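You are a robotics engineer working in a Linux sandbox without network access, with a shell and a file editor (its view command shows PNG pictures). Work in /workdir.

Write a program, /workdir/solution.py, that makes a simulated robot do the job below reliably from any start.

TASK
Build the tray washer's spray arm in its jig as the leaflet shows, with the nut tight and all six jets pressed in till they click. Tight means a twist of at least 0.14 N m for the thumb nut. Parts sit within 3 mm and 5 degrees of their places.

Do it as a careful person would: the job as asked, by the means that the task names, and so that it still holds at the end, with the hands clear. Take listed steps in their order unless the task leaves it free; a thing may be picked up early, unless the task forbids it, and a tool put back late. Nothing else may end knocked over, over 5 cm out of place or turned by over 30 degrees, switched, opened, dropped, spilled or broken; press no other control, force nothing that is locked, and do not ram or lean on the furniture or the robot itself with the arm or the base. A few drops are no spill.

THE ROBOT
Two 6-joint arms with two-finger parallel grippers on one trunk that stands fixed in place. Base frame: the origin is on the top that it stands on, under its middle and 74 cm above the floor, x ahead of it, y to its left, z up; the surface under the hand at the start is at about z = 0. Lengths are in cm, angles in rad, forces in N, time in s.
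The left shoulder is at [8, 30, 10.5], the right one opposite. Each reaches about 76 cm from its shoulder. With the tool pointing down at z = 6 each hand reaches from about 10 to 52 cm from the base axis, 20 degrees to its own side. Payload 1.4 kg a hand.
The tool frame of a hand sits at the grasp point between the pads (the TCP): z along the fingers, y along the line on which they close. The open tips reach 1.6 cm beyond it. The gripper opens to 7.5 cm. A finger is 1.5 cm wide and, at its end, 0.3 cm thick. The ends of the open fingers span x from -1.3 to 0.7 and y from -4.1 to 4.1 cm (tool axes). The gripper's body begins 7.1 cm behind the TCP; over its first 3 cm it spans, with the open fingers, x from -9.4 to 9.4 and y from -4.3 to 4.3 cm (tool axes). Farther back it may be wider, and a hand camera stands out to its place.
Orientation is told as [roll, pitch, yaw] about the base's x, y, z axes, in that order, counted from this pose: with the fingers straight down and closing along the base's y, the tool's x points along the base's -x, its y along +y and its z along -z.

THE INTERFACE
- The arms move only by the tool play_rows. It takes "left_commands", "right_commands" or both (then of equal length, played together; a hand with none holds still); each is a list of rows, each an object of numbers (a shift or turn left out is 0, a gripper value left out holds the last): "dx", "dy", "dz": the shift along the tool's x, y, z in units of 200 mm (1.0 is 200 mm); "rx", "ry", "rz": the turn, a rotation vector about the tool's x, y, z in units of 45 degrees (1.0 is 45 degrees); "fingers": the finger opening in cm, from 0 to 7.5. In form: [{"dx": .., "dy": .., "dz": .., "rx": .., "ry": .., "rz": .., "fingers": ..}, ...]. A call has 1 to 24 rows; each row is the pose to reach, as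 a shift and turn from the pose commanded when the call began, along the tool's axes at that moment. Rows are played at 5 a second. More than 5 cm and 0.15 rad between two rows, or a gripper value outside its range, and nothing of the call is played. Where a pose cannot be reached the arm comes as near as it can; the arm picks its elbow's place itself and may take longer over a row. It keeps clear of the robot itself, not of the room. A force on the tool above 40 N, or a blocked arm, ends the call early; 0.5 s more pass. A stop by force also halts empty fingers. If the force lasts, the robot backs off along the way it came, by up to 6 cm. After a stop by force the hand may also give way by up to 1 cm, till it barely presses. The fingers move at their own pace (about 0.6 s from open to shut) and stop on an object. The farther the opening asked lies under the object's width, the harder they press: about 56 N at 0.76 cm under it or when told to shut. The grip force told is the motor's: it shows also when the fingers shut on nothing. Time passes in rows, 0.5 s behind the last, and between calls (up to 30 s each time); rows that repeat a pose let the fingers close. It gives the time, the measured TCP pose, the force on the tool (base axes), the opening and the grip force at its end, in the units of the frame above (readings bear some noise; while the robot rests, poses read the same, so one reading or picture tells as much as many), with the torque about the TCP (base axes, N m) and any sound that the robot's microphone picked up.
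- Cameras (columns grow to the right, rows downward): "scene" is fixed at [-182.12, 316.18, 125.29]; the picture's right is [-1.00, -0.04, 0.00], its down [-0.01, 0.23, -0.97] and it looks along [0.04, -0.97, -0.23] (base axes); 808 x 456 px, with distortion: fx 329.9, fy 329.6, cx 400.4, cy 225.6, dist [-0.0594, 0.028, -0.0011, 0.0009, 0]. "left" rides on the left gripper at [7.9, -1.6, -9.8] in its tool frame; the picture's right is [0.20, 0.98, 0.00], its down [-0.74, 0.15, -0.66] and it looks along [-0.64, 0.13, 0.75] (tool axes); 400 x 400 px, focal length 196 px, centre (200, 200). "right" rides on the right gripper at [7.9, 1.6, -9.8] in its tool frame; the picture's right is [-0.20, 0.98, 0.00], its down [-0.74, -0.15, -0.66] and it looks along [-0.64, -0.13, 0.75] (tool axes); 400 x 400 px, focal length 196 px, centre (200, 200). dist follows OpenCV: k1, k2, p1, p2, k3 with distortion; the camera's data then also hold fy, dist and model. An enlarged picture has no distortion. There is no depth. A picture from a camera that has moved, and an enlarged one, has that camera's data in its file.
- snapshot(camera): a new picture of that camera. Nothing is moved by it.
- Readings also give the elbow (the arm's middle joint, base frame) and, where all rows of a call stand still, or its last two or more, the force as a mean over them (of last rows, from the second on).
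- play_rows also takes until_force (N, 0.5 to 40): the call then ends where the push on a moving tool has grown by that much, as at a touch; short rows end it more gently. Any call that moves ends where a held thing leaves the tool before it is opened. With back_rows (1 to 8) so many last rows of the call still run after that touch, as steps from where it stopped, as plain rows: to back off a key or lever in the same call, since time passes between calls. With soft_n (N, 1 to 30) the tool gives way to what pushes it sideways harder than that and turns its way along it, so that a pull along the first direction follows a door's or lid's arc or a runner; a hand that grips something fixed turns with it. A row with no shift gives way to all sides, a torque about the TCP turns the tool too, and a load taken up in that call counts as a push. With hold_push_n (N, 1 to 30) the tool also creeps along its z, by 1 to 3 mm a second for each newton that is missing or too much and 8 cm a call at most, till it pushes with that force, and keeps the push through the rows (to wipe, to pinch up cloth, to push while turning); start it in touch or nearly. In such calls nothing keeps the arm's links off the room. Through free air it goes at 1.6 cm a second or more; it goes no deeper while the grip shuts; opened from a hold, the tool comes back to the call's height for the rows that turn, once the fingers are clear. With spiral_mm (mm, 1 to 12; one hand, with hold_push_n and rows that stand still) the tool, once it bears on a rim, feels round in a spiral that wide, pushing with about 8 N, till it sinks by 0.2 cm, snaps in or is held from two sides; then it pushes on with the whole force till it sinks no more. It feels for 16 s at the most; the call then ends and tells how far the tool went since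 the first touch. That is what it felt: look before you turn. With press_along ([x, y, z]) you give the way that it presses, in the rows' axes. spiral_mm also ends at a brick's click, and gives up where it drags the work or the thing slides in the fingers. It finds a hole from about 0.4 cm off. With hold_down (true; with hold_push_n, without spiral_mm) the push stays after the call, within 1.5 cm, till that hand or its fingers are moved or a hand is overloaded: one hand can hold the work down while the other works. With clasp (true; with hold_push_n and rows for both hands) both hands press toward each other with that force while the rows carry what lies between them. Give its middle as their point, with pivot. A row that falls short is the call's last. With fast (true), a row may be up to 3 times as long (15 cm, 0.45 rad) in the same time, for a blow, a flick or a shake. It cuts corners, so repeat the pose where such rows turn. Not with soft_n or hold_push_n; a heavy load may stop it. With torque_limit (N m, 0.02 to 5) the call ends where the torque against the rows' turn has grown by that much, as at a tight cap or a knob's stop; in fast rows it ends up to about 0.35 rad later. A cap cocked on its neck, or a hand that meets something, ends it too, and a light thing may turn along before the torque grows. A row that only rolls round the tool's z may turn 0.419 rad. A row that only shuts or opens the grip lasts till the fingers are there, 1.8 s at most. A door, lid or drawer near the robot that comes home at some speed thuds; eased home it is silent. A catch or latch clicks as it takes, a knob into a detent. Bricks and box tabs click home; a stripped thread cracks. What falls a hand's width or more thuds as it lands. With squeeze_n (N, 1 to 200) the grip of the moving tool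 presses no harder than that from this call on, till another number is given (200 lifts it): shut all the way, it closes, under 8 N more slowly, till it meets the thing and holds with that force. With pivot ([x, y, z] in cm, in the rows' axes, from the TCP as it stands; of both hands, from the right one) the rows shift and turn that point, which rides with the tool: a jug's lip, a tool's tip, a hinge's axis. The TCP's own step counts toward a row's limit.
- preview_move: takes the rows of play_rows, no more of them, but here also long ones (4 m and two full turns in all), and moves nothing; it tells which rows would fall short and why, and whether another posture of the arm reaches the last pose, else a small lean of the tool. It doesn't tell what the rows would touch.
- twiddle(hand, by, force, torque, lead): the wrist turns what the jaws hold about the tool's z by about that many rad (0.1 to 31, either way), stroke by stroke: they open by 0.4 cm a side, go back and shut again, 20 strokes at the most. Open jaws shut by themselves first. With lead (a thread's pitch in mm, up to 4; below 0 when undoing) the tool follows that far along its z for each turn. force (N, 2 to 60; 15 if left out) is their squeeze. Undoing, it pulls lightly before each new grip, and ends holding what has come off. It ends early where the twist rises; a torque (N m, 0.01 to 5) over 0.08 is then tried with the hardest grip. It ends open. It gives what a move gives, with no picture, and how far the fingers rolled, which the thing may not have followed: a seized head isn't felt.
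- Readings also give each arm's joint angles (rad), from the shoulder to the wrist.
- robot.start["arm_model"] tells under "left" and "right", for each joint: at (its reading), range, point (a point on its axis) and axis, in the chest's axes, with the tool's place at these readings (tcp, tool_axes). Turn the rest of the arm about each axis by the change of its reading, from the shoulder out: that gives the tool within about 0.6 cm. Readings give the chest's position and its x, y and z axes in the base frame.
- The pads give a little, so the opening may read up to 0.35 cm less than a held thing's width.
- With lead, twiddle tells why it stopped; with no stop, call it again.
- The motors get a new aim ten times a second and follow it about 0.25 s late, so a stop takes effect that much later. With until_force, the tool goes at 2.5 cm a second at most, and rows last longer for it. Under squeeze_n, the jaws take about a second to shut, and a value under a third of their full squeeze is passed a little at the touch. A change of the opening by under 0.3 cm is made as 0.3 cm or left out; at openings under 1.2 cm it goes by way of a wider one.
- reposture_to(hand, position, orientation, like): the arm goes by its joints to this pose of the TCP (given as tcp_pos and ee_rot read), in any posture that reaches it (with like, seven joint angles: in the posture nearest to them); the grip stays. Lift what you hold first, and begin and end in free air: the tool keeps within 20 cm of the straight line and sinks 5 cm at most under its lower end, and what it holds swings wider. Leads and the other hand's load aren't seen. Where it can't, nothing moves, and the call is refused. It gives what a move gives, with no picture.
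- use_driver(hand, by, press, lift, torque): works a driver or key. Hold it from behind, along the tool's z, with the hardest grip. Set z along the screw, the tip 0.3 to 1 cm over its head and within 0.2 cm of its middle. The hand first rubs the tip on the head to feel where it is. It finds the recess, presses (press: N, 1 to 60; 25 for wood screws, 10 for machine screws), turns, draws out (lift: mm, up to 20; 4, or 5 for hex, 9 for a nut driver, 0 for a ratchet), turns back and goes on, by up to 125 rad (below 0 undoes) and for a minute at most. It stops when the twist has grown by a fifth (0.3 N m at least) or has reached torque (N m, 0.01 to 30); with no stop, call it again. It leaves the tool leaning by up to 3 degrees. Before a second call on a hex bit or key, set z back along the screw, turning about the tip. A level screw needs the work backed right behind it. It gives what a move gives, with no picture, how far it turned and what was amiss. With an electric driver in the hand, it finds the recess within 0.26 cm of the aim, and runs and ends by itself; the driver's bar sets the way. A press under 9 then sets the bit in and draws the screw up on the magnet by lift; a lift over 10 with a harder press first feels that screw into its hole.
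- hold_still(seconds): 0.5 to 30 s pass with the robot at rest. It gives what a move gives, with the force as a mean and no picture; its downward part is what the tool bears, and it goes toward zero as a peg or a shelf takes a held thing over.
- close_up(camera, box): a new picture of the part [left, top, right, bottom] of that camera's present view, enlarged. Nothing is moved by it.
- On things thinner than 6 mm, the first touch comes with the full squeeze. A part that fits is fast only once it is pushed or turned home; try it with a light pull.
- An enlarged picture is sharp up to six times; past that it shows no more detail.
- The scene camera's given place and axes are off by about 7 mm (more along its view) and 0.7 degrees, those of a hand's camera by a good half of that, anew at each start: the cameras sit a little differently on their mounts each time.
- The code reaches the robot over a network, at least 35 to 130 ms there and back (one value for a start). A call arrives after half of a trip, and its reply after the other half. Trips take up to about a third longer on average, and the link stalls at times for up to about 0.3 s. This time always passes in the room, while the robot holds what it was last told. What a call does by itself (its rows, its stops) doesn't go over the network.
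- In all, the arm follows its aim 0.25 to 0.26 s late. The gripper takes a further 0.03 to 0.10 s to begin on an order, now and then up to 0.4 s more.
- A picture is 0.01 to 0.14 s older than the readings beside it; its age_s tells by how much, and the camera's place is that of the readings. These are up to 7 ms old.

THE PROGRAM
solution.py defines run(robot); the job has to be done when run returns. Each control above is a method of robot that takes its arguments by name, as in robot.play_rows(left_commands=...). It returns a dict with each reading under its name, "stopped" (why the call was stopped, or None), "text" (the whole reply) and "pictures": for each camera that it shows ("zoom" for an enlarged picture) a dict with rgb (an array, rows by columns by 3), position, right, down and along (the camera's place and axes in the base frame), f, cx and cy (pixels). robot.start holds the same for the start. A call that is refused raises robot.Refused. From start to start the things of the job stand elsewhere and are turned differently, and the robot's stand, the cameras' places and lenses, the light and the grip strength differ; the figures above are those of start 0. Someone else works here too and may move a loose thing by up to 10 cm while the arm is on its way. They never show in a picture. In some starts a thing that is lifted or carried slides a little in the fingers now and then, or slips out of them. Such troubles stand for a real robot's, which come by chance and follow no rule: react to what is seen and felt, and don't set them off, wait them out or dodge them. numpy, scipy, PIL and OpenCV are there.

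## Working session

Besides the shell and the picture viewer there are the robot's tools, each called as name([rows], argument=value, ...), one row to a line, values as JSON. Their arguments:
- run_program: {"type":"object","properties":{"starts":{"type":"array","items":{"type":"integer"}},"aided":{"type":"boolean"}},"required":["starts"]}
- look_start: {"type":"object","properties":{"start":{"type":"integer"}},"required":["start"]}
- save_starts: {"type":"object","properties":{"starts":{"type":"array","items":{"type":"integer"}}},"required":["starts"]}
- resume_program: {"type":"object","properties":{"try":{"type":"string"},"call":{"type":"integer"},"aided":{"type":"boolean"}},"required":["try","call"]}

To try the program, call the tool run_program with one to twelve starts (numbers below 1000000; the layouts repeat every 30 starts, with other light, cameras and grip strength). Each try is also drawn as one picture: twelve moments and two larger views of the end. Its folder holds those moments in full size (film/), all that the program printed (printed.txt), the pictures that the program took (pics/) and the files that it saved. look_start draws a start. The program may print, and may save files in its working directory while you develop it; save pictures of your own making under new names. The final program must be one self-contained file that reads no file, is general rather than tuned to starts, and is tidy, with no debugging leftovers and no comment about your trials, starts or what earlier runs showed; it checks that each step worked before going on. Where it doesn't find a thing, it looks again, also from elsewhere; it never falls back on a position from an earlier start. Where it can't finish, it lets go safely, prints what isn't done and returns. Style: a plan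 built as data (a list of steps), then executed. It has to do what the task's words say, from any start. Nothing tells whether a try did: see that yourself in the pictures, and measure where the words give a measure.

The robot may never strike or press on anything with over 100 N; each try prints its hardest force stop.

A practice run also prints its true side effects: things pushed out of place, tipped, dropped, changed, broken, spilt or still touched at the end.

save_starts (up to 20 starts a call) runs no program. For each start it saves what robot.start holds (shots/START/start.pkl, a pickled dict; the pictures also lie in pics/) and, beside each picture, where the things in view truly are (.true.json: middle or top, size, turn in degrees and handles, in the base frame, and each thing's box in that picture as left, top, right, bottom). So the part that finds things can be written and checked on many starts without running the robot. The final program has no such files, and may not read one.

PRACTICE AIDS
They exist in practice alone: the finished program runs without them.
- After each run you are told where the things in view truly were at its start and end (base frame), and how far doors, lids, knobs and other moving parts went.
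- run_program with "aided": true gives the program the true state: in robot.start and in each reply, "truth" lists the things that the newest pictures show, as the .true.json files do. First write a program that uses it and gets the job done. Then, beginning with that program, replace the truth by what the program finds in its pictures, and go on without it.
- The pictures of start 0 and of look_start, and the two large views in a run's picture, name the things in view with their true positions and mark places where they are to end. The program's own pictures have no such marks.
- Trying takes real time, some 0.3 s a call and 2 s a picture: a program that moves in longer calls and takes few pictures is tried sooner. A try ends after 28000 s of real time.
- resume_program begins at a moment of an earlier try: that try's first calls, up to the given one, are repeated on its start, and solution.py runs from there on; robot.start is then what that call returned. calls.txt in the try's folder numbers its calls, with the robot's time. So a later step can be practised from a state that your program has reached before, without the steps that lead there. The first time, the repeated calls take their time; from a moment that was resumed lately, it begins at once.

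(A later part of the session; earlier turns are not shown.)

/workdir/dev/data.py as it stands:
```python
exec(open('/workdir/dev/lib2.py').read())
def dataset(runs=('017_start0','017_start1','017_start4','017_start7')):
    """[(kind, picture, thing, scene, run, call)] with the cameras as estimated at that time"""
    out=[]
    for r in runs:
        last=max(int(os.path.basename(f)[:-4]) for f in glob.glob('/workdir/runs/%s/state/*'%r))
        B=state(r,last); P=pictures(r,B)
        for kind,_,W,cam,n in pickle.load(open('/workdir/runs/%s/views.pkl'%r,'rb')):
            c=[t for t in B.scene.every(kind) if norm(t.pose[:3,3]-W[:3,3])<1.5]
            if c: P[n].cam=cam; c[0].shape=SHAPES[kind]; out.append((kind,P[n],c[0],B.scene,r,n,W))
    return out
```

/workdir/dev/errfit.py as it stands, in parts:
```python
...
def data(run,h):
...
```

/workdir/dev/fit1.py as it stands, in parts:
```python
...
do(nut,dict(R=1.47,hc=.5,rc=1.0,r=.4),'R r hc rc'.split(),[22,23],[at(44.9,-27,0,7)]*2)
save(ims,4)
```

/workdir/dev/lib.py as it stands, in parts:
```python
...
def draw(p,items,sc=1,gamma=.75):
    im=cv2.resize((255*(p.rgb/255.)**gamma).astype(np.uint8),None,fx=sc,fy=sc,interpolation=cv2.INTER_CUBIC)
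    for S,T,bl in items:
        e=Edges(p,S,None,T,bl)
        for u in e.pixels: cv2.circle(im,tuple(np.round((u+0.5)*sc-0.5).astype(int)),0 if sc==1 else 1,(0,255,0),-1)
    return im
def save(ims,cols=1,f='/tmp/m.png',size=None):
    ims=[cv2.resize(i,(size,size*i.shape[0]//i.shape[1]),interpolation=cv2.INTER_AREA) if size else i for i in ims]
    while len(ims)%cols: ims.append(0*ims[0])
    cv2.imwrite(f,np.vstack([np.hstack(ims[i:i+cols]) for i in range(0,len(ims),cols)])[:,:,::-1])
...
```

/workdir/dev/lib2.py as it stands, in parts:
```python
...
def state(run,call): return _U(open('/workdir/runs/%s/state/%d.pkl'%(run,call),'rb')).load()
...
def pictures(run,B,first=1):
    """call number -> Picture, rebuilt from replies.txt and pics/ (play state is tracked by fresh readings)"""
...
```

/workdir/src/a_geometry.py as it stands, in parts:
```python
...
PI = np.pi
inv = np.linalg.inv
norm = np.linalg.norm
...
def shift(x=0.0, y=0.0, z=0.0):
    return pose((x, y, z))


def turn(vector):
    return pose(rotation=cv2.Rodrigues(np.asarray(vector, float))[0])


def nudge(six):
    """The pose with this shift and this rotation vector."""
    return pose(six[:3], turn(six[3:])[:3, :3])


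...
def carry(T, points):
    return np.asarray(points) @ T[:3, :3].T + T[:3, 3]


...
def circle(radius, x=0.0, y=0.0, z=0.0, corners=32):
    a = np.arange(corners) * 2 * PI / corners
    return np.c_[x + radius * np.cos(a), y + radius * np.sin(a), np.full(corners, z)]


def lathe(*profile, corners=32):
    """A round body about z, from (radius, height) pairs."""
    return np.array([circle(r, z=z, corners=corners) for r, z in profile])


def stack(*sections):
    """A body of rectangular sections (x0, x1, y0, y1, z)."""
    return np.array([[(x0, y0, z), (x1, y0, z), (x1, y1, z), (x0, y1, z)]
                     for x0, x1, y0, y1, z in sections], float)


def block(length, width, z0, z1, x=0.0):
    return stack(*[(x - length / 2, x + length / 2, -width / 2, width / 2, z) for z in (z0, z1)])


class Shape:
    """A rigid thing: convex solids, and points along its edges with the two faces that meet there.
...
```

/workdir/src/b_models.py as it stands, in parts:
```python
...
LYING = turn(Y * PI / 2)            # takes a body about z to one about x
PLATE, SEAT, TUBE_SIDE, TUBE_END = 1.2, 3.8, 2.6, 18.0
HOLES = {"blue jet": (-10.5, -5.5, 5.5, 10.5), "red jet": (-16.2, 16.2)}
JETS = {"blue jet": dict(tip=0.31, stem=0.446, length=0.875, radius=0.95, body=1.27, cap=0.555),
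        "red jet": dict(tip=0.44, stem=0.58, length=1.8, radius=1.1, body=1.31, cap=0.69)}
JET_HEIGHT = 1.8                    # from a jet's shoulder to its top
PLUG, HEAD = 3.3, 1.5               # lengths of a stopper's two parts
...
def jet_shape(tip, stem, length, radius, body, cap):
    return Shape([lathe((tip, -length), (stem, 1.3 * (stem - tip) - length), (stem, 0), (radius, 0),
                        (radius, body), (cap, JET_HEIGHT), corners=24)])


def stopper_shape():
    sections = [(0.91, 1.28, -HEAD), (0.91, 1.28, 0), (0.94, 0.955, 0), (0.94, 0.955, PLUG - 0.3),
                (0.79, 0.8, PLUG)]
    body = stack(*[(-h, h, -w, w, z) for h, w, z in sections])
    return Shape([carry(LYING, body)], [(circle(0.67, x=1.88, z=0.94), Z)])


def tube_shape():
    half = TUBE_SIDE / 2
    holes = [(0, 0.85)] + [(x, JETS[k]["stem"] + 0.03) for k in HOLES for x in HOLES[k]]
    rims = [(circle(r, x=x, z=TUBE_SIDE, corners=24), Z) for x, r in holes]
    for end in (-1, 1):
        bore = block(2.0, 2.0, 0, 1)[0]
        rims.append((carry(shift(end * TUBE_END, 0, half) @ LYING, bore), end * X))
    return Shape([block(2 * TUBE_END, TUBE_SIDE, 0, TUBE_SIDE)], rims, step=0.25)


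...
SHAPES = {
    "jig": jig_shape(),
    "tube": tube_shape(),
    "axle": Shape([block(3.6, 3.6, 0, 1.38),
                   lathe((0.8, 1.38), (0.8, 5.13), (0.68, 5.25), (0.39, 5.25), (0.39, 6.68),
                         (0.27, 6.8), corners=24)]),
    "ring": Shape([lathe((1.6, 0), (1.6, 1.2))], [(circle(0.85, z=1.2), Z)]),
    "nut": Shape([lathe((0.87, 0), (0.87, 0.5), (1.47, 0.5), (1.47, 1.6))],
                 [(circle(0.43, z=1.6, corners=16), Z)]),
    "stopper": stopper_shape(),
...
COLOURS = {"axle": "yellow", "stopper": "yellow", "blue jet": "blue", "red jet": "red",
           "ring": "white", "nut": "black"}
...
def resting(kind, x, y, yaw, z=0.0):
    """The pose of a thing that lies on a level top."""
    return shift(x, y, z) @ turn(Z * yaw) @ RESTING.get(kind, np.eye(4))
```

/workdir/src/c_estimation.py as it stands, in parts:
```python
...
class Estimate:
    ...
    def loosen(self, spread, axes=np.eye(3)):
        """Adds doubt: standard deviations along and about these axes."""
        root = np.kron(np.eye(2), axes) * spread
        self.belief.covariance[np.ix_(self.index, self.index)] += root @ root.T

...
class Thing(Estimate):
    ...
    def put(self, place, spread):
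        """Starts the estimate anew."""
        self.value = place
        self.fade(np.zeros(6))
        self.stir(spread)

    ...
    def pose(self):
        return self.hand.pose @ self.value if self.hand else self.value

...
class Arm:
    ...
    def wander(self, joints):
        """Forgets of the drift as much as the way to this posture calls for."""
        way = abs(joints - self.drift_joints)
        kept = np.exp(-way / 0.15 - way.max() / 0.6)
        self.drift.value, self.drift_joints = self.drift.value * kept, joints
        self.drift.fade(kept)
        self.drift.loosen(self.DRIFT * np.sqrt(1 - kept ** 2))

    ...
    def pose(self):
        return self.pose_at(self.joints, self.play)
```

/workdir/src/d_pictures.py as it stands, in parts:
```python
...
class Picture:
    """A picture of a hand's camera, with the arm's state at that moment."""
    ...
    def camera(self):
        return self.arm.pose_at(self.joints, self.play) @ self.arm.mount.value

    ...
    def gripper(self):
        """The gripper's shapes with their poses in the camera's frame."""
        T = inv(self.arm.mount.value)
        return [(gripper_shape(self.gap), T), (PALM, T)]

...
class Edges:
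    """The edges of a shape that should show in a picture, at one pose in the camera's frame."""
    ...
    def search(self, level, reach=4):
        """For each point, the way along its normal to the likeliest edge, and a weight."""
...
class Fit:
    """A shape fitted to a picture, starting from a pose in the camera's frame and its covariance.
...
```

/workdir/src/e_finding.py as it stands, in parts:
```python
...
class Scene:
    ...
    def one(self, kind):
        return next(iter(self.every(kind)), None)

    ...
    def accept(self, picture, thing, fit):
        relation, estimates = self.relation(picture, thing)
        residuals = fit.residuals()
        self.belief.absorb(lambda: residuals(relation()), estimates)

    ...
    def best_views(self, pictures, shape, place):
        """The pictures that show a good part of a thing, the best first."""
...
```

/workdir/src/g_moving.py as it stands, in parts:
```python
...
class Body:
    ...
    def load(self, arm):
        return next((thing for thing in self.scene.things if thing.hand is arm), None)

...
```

View /tmp/m.png

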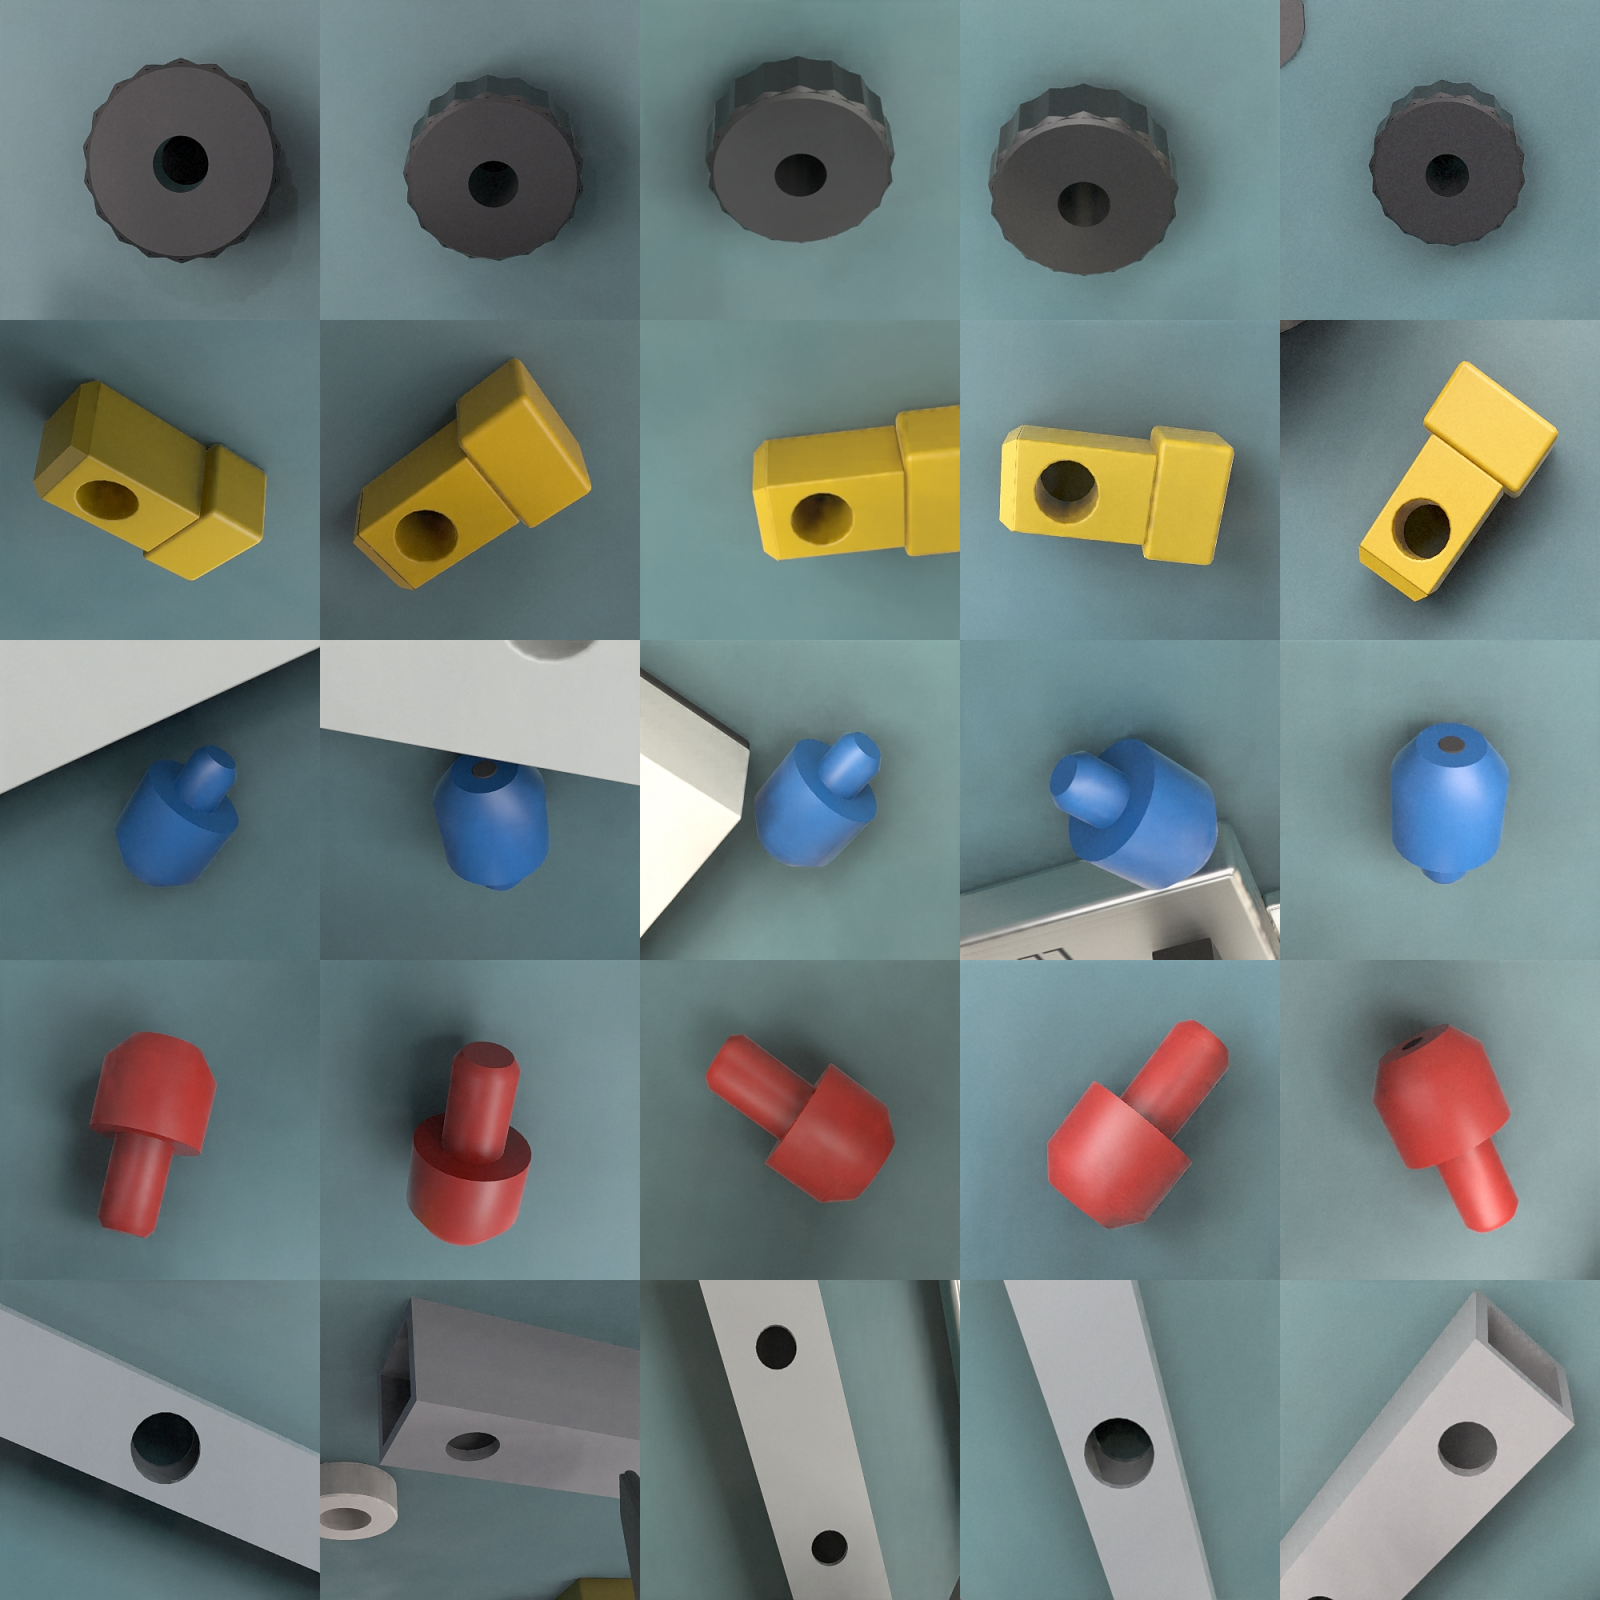

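```bash
cd /workdir && cat > dev/bundle.py <<'EOF'
exec(open('/workdir/dev/data.py').read())
def m_axle(b,hb,r,h1,r1,hs,rt,h2,r2): return Shape([block(2*b,2*b,0,hb),lathe((r,hb),(r,h1),(r1,hs),(rt,hs),(rt,h2),(r2,6.8),corners=24)])
def m_ring(R,c,r,h): return Shape([lathe((R-c,0),(R,c),(R,h-c),(R-c,h))],[(circle(r,z=h),Z)])
def m_nut(R,h0,h1,Rt,r): return Shape([lathe((.87,0),(.87,h0),(R,h0),(R,h1),(Rt,1.6))],[(circle(r,z=1.6,corners=16),Z)])
def m_stop(hh,hw,hl,ph,pw,nl,nh,nw,hr,hx):
    sec=[(hh,hw,-hl),(hh,hw,0),(ph,pw,0),(ph,pw,3.3-nl),(nh,nw,3.3)]
    return Shape([carry(LYING,stack(*[(-h,h,-w,w,z) for h,w,z in sec]))],[(circle(hr,x=hx,z=ph),Z)])
def m_jet(tip,stem,length,radius,body,cap,ch,top): return Shape([lathe((tip,-length),(stem,ch-length),(stem,0),(radius,0),(radius,body),(cap,top),corners=24)])
def m_tube(r0,rb,rr,x1,x2,x3,bore,w):
    rims=[(circle(r,x=x,z=2.6,corners=24),Z) for x,r in [(0,r0)]+[(s*x,r) for s in(-1,1) for x,r in((x1,rb),(x2,rb),(x3,rr))]]
    for end in(-1,1): rims.append((carry(shift(end*18,0,1.3)@LYING,block(bore,bore,0,1)[0]),end*X))
    return Shape([block(36,w,0,2.6)],rims,step=.25)
M={'axle':(m_axle,[1.78,1.38,.8,5.05,.66,5.2,.39,6.68,.27]),'ring':(m_ring,[1.675,.06,.84,1.2]),'nut':(m_nut,[1.46,.5,1.5,1.38,.41]),
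 'stopper':(m_stop,[.91,1.28,1.5,.94,.955,.3,.79,.8,.67,1.88]),'blue jet':(m_jet,[.31,.446,.875,.95,1.27,.555,.17,1.8]),'red jet':(m_jet,[.44,.58,1.8,1.1,1.31,.69,.19,1.8]),
 'tube':(m_tube,[.85,.476,.61,5.5,10.5,16.2,2.0,2.6])}
def best_fit(p,S,kind,W,bl,n=10,sd=(.3,.3,.15,.008,.008,.15),spread=.3):
    rng=np.random.default_rng(0); best=None; back=inv(p.cam)
    for k in range(n):
        W1=shift(*rng.normal(0,spread,2)*(k>0))@pose(W[:3,3])@turn(Z*rng.normal(0,.1*(kind not in('tube','jig')))*(k>0))@pose(rotation=W[:3,:3])
        root=np.kron(np.eye(2),W1[:3,:3].T)*sd; f=Fit(p,S,COLOURS.get(kind),back@W1,root@root.T,bl)
        if best is None or f.quality>best.quality: best=f
    return best
def blockers_of(p,th,Sc):
    return p.gripper()+[(SHAPES[o.kind],inv(p.cam)@o.pose) for o in Sc.things if o is not th and norm(o.middle-th.middle)<o.shape.radius+th.shape.radius+6]
if __name__=='__main__':
  D=dataset(); ims=[]
  for kind in sys.argv[1:]:
    make,x=M[kind]; x=np.array(x,float); x0=x.copy(); V=[]
    for k,p,th,Sc,r,n,W in D:
        if k!=kind: continue
        bl=blockers_of(p,th,Sc); f=best_fit(p,make(*x),kind,W,bl,8)
        if f.quality>.5: V.append([p,f.pose,bl,W])
    for it in range(8):
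        S=make(*x); dS=[]
        for i in range(len(x)):
            for h in(1e-5,-1e-5):
                S2=make(*(x+h*np.eye(len(x))[i]))
                if len(S2.points)==len(S.points): dS.append((S2.points-S.points)/h); break
            else: dS.append(0*S.points)
        dS=np.array(dS); H=np.eye(len(x))/.05**2; g=(x0-x)/.05**2; back=[]; zs=[]; qs=[]
        for v in V:
            p,T,bl,W=v; e=Edges(p,S,COLOURS.get(kind),T,bl); ways,st=e.search(1,3)
            w=st*e.weights/.25/(1+(ways/1.5)**2)**2; J=e.slopes; K=np.einsum('ni,pni->np',J[:,:3],dS[:,e.index])
            lie=lambda T:np.r_[(p.cam@T@inv(resting(kind,0,0,0)))[2,3]/.15,(p.cam@T@inv(resting(kind,0,0,0)))[2,:2]/.008]
            r0=lie(T); L=np.array([(lie(T@nudge(d))-r0)/1e-4 for d in 1e-4*np.eye(6)]).T; wl=1/(1+(r0/3)**2)
            A=J.T*w@J+L.T*wl@L+np.eye(6); Bm=J.T*w@K; a=J.T@(w*ways)-L.T@(wl*r0)
            H+=K.T*w@K-Bm.T@inv(A)@Bm; g+=K.T@(w*ways)-Bm.T@inv(A)@a; back.append((inv(A),Bm,a)); zs.append(r0*[.15,.46,.46])
        dx=np.linalg.solve(H,g); x+=dx
        for v,(Ai,Bm,a) in zip(V,back): v[1]=v[1]@nudge(Ai@(a-Bm@dx))
    S=make(*x); F=[]
    for p,T,bl,W in V:
        root=np.diag([.3,.3,.3,.06,.06,.06]); f=Fit(p,S,COLOURS.get(kind),T,root@root.T,bl); Wf=p.cam@f.pose@inv(resting(kind,0,0,0)); F.append([f.quality,Wf[2,3],*np.degrees(Wf[2,:2])])
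    F=np.array(F); print(kind,len(V),list(x.round(3).tolist()),'\n  free fits q,z,tilt median',np.median(F,0),'mad',1.48*np.median(abs(F-np.median(F,0)),0),flush=True)
    ims+=[draw(p,[(S,T,bl)]) for p,T,bl,W in V[::len(V)//4][:4]]
  save(ims,4)
EOF
export OMP_NUM_THREADS=1; python dev/bundle.py axle ring nut stopper & sleep 1; sed 's#save(ims,4)#save(ims,4,"/tmp/m2.png")#' dev/bundle.py > /tmp/b2.py; python /tmp/b2.py "blue jet" "red jet" tube; wait
```

```text
axle 16 [1.771, 1.334, 0.804, 4.993, 0.645, 5.301, 0.396, 6.616, 0.297] 
  free fits q,z,tilt median [ 0.71  0.03  0.26 -0.  ] mad [0.07 0.12 0.34 0.32]
ring 16 [1.729, 0.062, 0.862, 1.222] 
  free fits q,z,tilt median [ 0.91  0.05  0.05 -0.13] mad [0.04 0.1  0.4  0.24]
blue jet 36 [0.308, 0.448, 0.908, 0.974, 1.324, 0.569, 0.194, 1.834] 
  free fits q,z,tilt median [ 0.79  0.02 -0.11  0.31] mad [0.04 0.13 0.34 2.23]
nut 16 [1.55, 0.538, 1.518, 1.477, 0.445] 
  free fits q,z,tilt median [ 0.79  0.09  0.06 -0.15] mad [0.07 0.28 0.69 0.57]
red jet 32 [0.44, 0.584, 1.827, 1.116, 1.327, 0.703, 0.181, 1.839] 
  free fits q,z,tilt median [ 0.8   0.    0.17 -1.08] mad [0.02 0.14 0.43 2.06]
stopper 24 [0.909, 1.277, 1.51, 0.94, 0.963, 0.295, 0.793, 0.781, 0.664, 1.885] 
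  free fits q,z,tilt median [ 0.86  0.05 -0.47  0.32] mad [0.04 0.19 1.09 0.64]
tube 27 [0.847, 0.477, 0.609, 5.502, 10.498, 16.199, 1.98, 2.609] 
  free fits q,z,tilt median [ 1.    0.01 -0.03 -0.02] mad [0.01 0.07 0.22 0.47]
```

View /tmp/m.png

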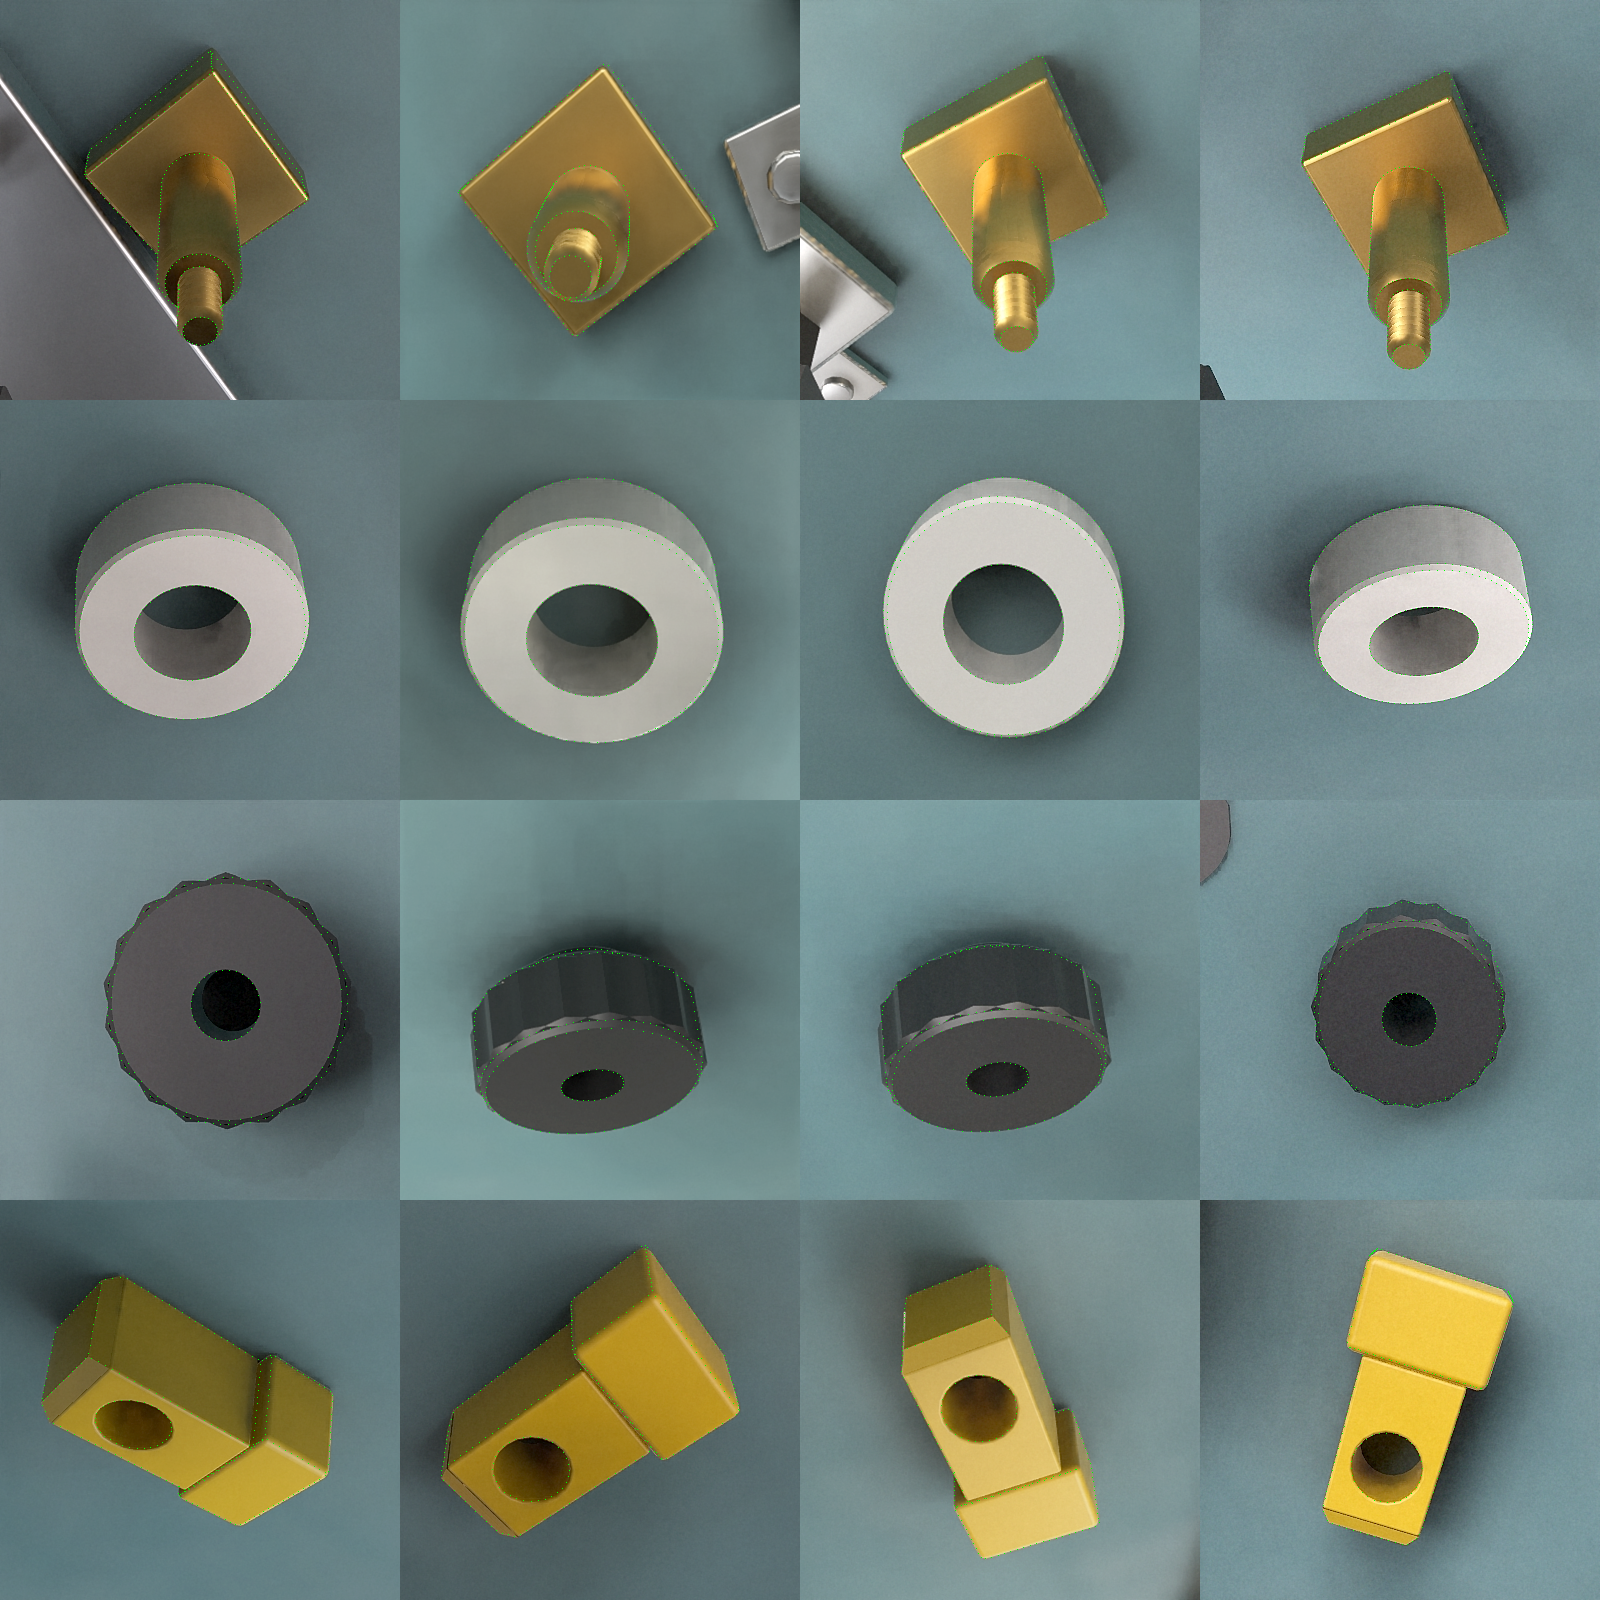

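```bash
cd /workdir && python - <<'EOF'
p='/workdir/src/b_models.py'; s=open(p).read()
s=s.replace('''dict(tip=0.31, stem=0.446, length=0.875, radius=0.95, body=1.27, cap=0.555)''','dict(tip=0.3, stem=0.44, length=0.9, radius=0.955, body=1.3, cap=0.56)')
s=s.replace('''dict(tip=0.44, stem=0.58, length=1.8, radius=1.1, body=1.31, cap=0.69)''','dict(tip=0.435, stem=0.575, length=1.8, radius=1.1, body=1.3, cap=0.69)')
s=s.replace('(stem, 1.3 * (stem - tip) - length)','(stem, 0.19 - length)')
s=s.replace('''[(0.91, 1.28, -HEAD), (0.91, 1.28, 0), (0.94, 0.955, 0), (0.94, 0.955, PLUG - 0.3),
                (0.79, 0.8, PLUG)]''','''[(0.905, 1.27, -HEAD), (0.905, 1.27, 0), (0.94, 0.955, 0), (0.94, 0.955, PLUG - 0.3),
                (0.79, 0.78, PLUG)]''').replace('circle(0.67, x=1.88','circle(0.66, x=1.88')
s=s.replace('JETS[k]["stem"] + 0.03)','JETS[k]["stem"] + 0.035)').replace('bore = block(2.0, 2.0','bore = block(1.98, 1.98')
s=s.replace('''[block(3.6, 3.6, 0, 1.38),
                   lathe((0.8, 1.38), (0.8, 5.13), (0.68, 5.25), (0.39, 5.25), (0.39, 6.68),
                         (0.27, 6.8), corners=24)]''','''[block(3.54, 3.54, 0, 1.34),
                   lathe((0.8, 1.34), (0.8, 5.0), (0.645, 5.3), (0.395, 5.3), (0.395, 6.62),
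                         (0.295, 6.8), corners=24)]''')
s=s.replace('''Shape([lathe((1.6, 0), (1.6, 1.2))], [''','''Shape([lathe((1.64, 0), (1.7, 0.06), (1.7, 1.14), (1.64, 1.2))],
                  [''')
s=s.replace('''lathe((0.87, 0), (0.87, 0.5), (1.47, 0.5), (1.47, 1.6))],
                 [(circle(0.43,''','''lathe((0.87, 0), (0.87, 0.53), (1.52, 0.53), (1.52, 1.52), (1.45, 1.6))],
                 [(circle(0.437,''')
open(p,'w').write(s)
EOF
cat > /tmp/t10.py <<'EOF'
exec(open('/workdir/dev/bundle.py').read().split("if __name__")[0])
D=dataset(); out=[]
for run in dict.fromkeys(d[4] for d in D):
    DD=[d for d in D if d[4]==run]; Sc=DD[0][3]
    for t in Sc.things: t.shape=SHAPES[t.kind]
    for a in Sc.arms: a.offset.loosen(.01); a.stand.loosen((.3,.3,.4,.004,.004,0))
    for kind,p,th,_,r,n,W in DD:
        if kind=='jig': continue
        f=best_fit(p,th.shape,kind,W,blockers_of(p,th,Sc),6,sd=(.3,.3,.3,.02,.02,.15))
        if f.quality<.6: continue
        p.arm.wander(p.joints)
        if not th.inspected:
            th.inspected=True; T=p.camera@f.pose@inv(resting(kind,0,0,0))
            if abs(T[2,3])>.6: th.inspected=None; continue
            th.put(resting(kind,T[0,3],T[1,3],np.arctan2(T[1,0],T[0,0])) if kind!='tube' else th.pose,(1,1,.01,.003,.003,.2))
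            if 'jet' in kind: th.loosen((0,0,0,0,0,1.))
        Sc.accept(p,th,f)
    B=state(run,max(int(os.path.basename(f)[:-4]) for f in glob.glob('/workdir/runs/%s/state/*'%run))); B.arms=Sc.arms; P=pictures(run,B)
    for a in Sc.arms: a.drift.value*=0
    print(run,[np.degrees(a.offset.value) for a in Sc.arms],'dz',np.median([p.camera[2,3]-p.cam[2,3] for _,p,*_ in DD]))
    zj={n for k,p,th,_,r,n,W in DD if k=='jig'}
    for n,p in P.items():
        for k in('jig','holder','tube'):
            th=Sc.one(k)
            if (p.f<200 and Sc.best_views([p],th.shape,th.pose) and norm(p.camera[:3,3]-th.middle)<32) or (k=='jig' and n in zj):
                p.cam=p.camera; bl=blockers_of(p,th,Sc); f=best_fit(p,th.shape,k,th.pose,bl,2,sd=(.4,.4,.3,.008,.008,.02))
                if f.quality>.6: out.append((k,dict(rgb=p.rgb,f=p.f,centre=p.centre,cast=p.arm.cast,cam=p.cam),f.pose,[(next((kk for kk in SHAPES if SHAPES[kk] is s),s),T) for s,T in bl],(p.cam@f.pose)[2,3],p.f))
for k in('jig','holder','tube'):
    for z in(0,1):
        v=[o[4] for o in out if o[0]==k and (o[5]>200)==z]
        if v: print(k,'zoom' if z else 'snap',len(v),np.median(v).round(2),(1.48*np.median(abs(v-np.median(v)))).round(2))
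pickle.dump(out,open('/tmp/large.pkl','wb'))
EOF
python /tmp/t10.py
```

```text
017_start0 [array([ 0.7 ,  1.21, -0.23,  1.85,  2.07, -1.36]), array([ 0.58,  0.11,  0.82, -7.57, -0.23,  1.79])] dz -0.159660077979229
017_start1 [array([0.24, 0.35, 0.14, 0.65, 1.19, 8.68]), array([-0.29,  1.02, -0.25, -0.27, -0.53, -0.43])] dz -0.17400637786878548
017_start4 [array([-0.3 ,  0.63, -0.9 ,  4.1 , -0.59,  1.99]), array([ 0.5 ,  1.23,  0.12, -7.19,  1.77, -3.4 ])] dz -0.15878855234902467
017_start7 [array([ 0.01,  0.83, -0.42, -1.11,  0.14, -2.7 ]), array([-0.22,  0.2 , -0.52, -2.75, -1.15, -2.08])] dz -0.17607054007526823
jig snap 75 -0.19 0.12
jig zoom 20 -0.26 0.13
holder snap 65 -0.16 0.11
tube snap 70 0.04 0.1
```

```bash
cd /workdir && cat > /tmp/t11.py <<'EOF'
exec(open('/workdir/dev/bundle.py').read().split("if __name__")[0])
def m_jig(L,Wd,wi,wo,wl,h1,h2,wc,x0,x1,ei,eo,e1,e2,ec,tl,tw,th,seatz):
    wall = stack((wi, wo, -wl, wl, PLATE), (wi, wo, -wl, wl, h1),(wc, wo, -wl, wl, h2))
    seat = stack((x0, x1, -ei, ei, PLATE), (x0, x1, -ei, ei, seatz))
    ear = stack((x0, x1, ei, eo, PLATE), (x0, x1, ei, eo, e1),(x0, x1, ec, eo, e2))
    end = [seat, ear, ear * [1, -1, 1], block(tl-L/2, tw, 0, th, x=(tl+L/2)/2)]
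    bodies = [block(L, Wd, 0, PLATE)] + [carry(turn(Z * k * PI / 2), wall) for k in range(4)]
    bodies += [carry(turn(Z * k * PI), body) for k in range(2) for body in end]
    return Shape(bodies, step=0.25, visible=lambda x, y, z: z > 0.2)
M={'jig':(m_jig,[29.9,7.96,1.88,2.49,1.87,1.81,2.19,2.14,12.94,14.13,1.395,2.1,4.73,5.37,1.8,17.3,2.36,.39,3.8]),'holder':(lambda a,b,h:Shape([block(a,b,0,h)],step=.4),[15.1,9.9,2.4])}
class A: pass
ims=[]
for kind in M:
    make,x=M[kind]; x=np.array(x,float); x0=x.copy(); V=[]
    for k,d,T,bl,z,f in pickle.load(open('/tmp/large.pkl','rb')):
        if k==kind:
            p=Picture.__new__(Picture); p.arm=A(); p.arm.cast=d['cast']; p.rgb,p.f,p.centre,p.cam,p.size,p.levels=d['rgb'],d['f'],d['centre'],d['cam'],400,{}
            V.append([p,T,[(SHAPES.get(s,s) if isinstance(s,str) else s,W) for s,W in bl],0])
    for it in range(10):
        S=make(*x); dS=[]
        for i in range(len(x)):
            for h in(1e-5,-1e-5):
                S2=make(*(x+h*np.eye(len(x))[i]))
                if len(S2.points)==len(S.points): dS.append((S2.points-S.points)/h); break
            else: dS.append(0*S.points)
        dS=np.array(dS); H=np.eye(len(x))/.1**2; g=(x0-x)/.1**2; back=[]
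        for v in V:
            p,T,bl,W=v; e=Edges(p,S,None,T,bl); ways,st=e.search(1,3)
            w=st*e.weights/.25/(1+(ways/1.5)**2)**2; J=e.slopes; K=np.einsum('ni,pni->np',J[:,:3],dS[:,e.index])
            lie=lambda T:np.r_[(p.cam@T)[2,3]/.05,(p.cam@T)[2,:2]/.005]
            r0=lie(T); L=np.array([(lie(T@nudge(d))-r0)/1e-4 for d in 1e-4*np.eye(6)]).T; wl=1/(1+(r0/6)**2)
            A_=J.T*w@J+L.T*wl@L+np.eye(6); Bm=J.T*w@K; a=J.T@(w*ways)-L.T@(wl*r0)
            H+=K.T*w@K-Bm.T@inv(A_)@Bm; g+=K.T@(w*ways)-Bm.T@inv(A_)@a; back.append((inv(A_),Bm,a))
        dx=np.linalg.solve(H,g); x+=dx
        for v,(Ai,Bm,a) in zip(V,back): v[1]=v[1]@nudge(Ai@(a-Bm@dx))
    S=make(*x); F=[]
    for p,T,bl,W in V:
        root=np.diag([.3,.3,.3,.02,.02,.02]); f=Fit(p,S,None,T,root@root.T,bl); Wf=p.cam@f.pose; F.append([f.quality,Wf[2,3],*np.degrees(Wf[2,:2]),p.f>200])
    F=np.array(F); print(kind,len(V),list(x.round(3).tolist()))
    for z in(0,1):
        G=F[F[:,4]==z]
        if len(G): print('  free fits q,z,tilt median',np.median(G,0),'mad',1.48*np.median(abs(G-np.median(G,0)),0),flush=True)
    ims+=[draw(p,[(S,T,bl)],2) for p,T,bl,W in V if p.f>200][::5]
save(ims[:4],2)
EOF
python /tmp/t11.py
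```

```text
jig 95 [29.607, 7.865, 1.867, 2.448, 1.842, 1.813, 2.192, 2.11, 12.798, 13.966, 1.373, 2.049, 4.712, 5.313, 1.775, 17.085, 2.352, 0.42, 3.772]
  free fits q,z,tilt median [ 0.8  -0.01 -0.12 -0.29  0.  ] mad [0.07 0.11 0.49 0.39 0.  ]
  free fits q,z,tilt median [ 0.9  -0.02 -0.39 -0.03  1.  ] mad [0.05 0.08 0.42 0.41 0.  ]
holder 65 [15.369, 10.132, 2.086]
  free fits q,z,tilt median [ 1.    0.   -0.07 -0.26  0.  ] mad [0.   0.06 0.25 0.3  0.  ]
```

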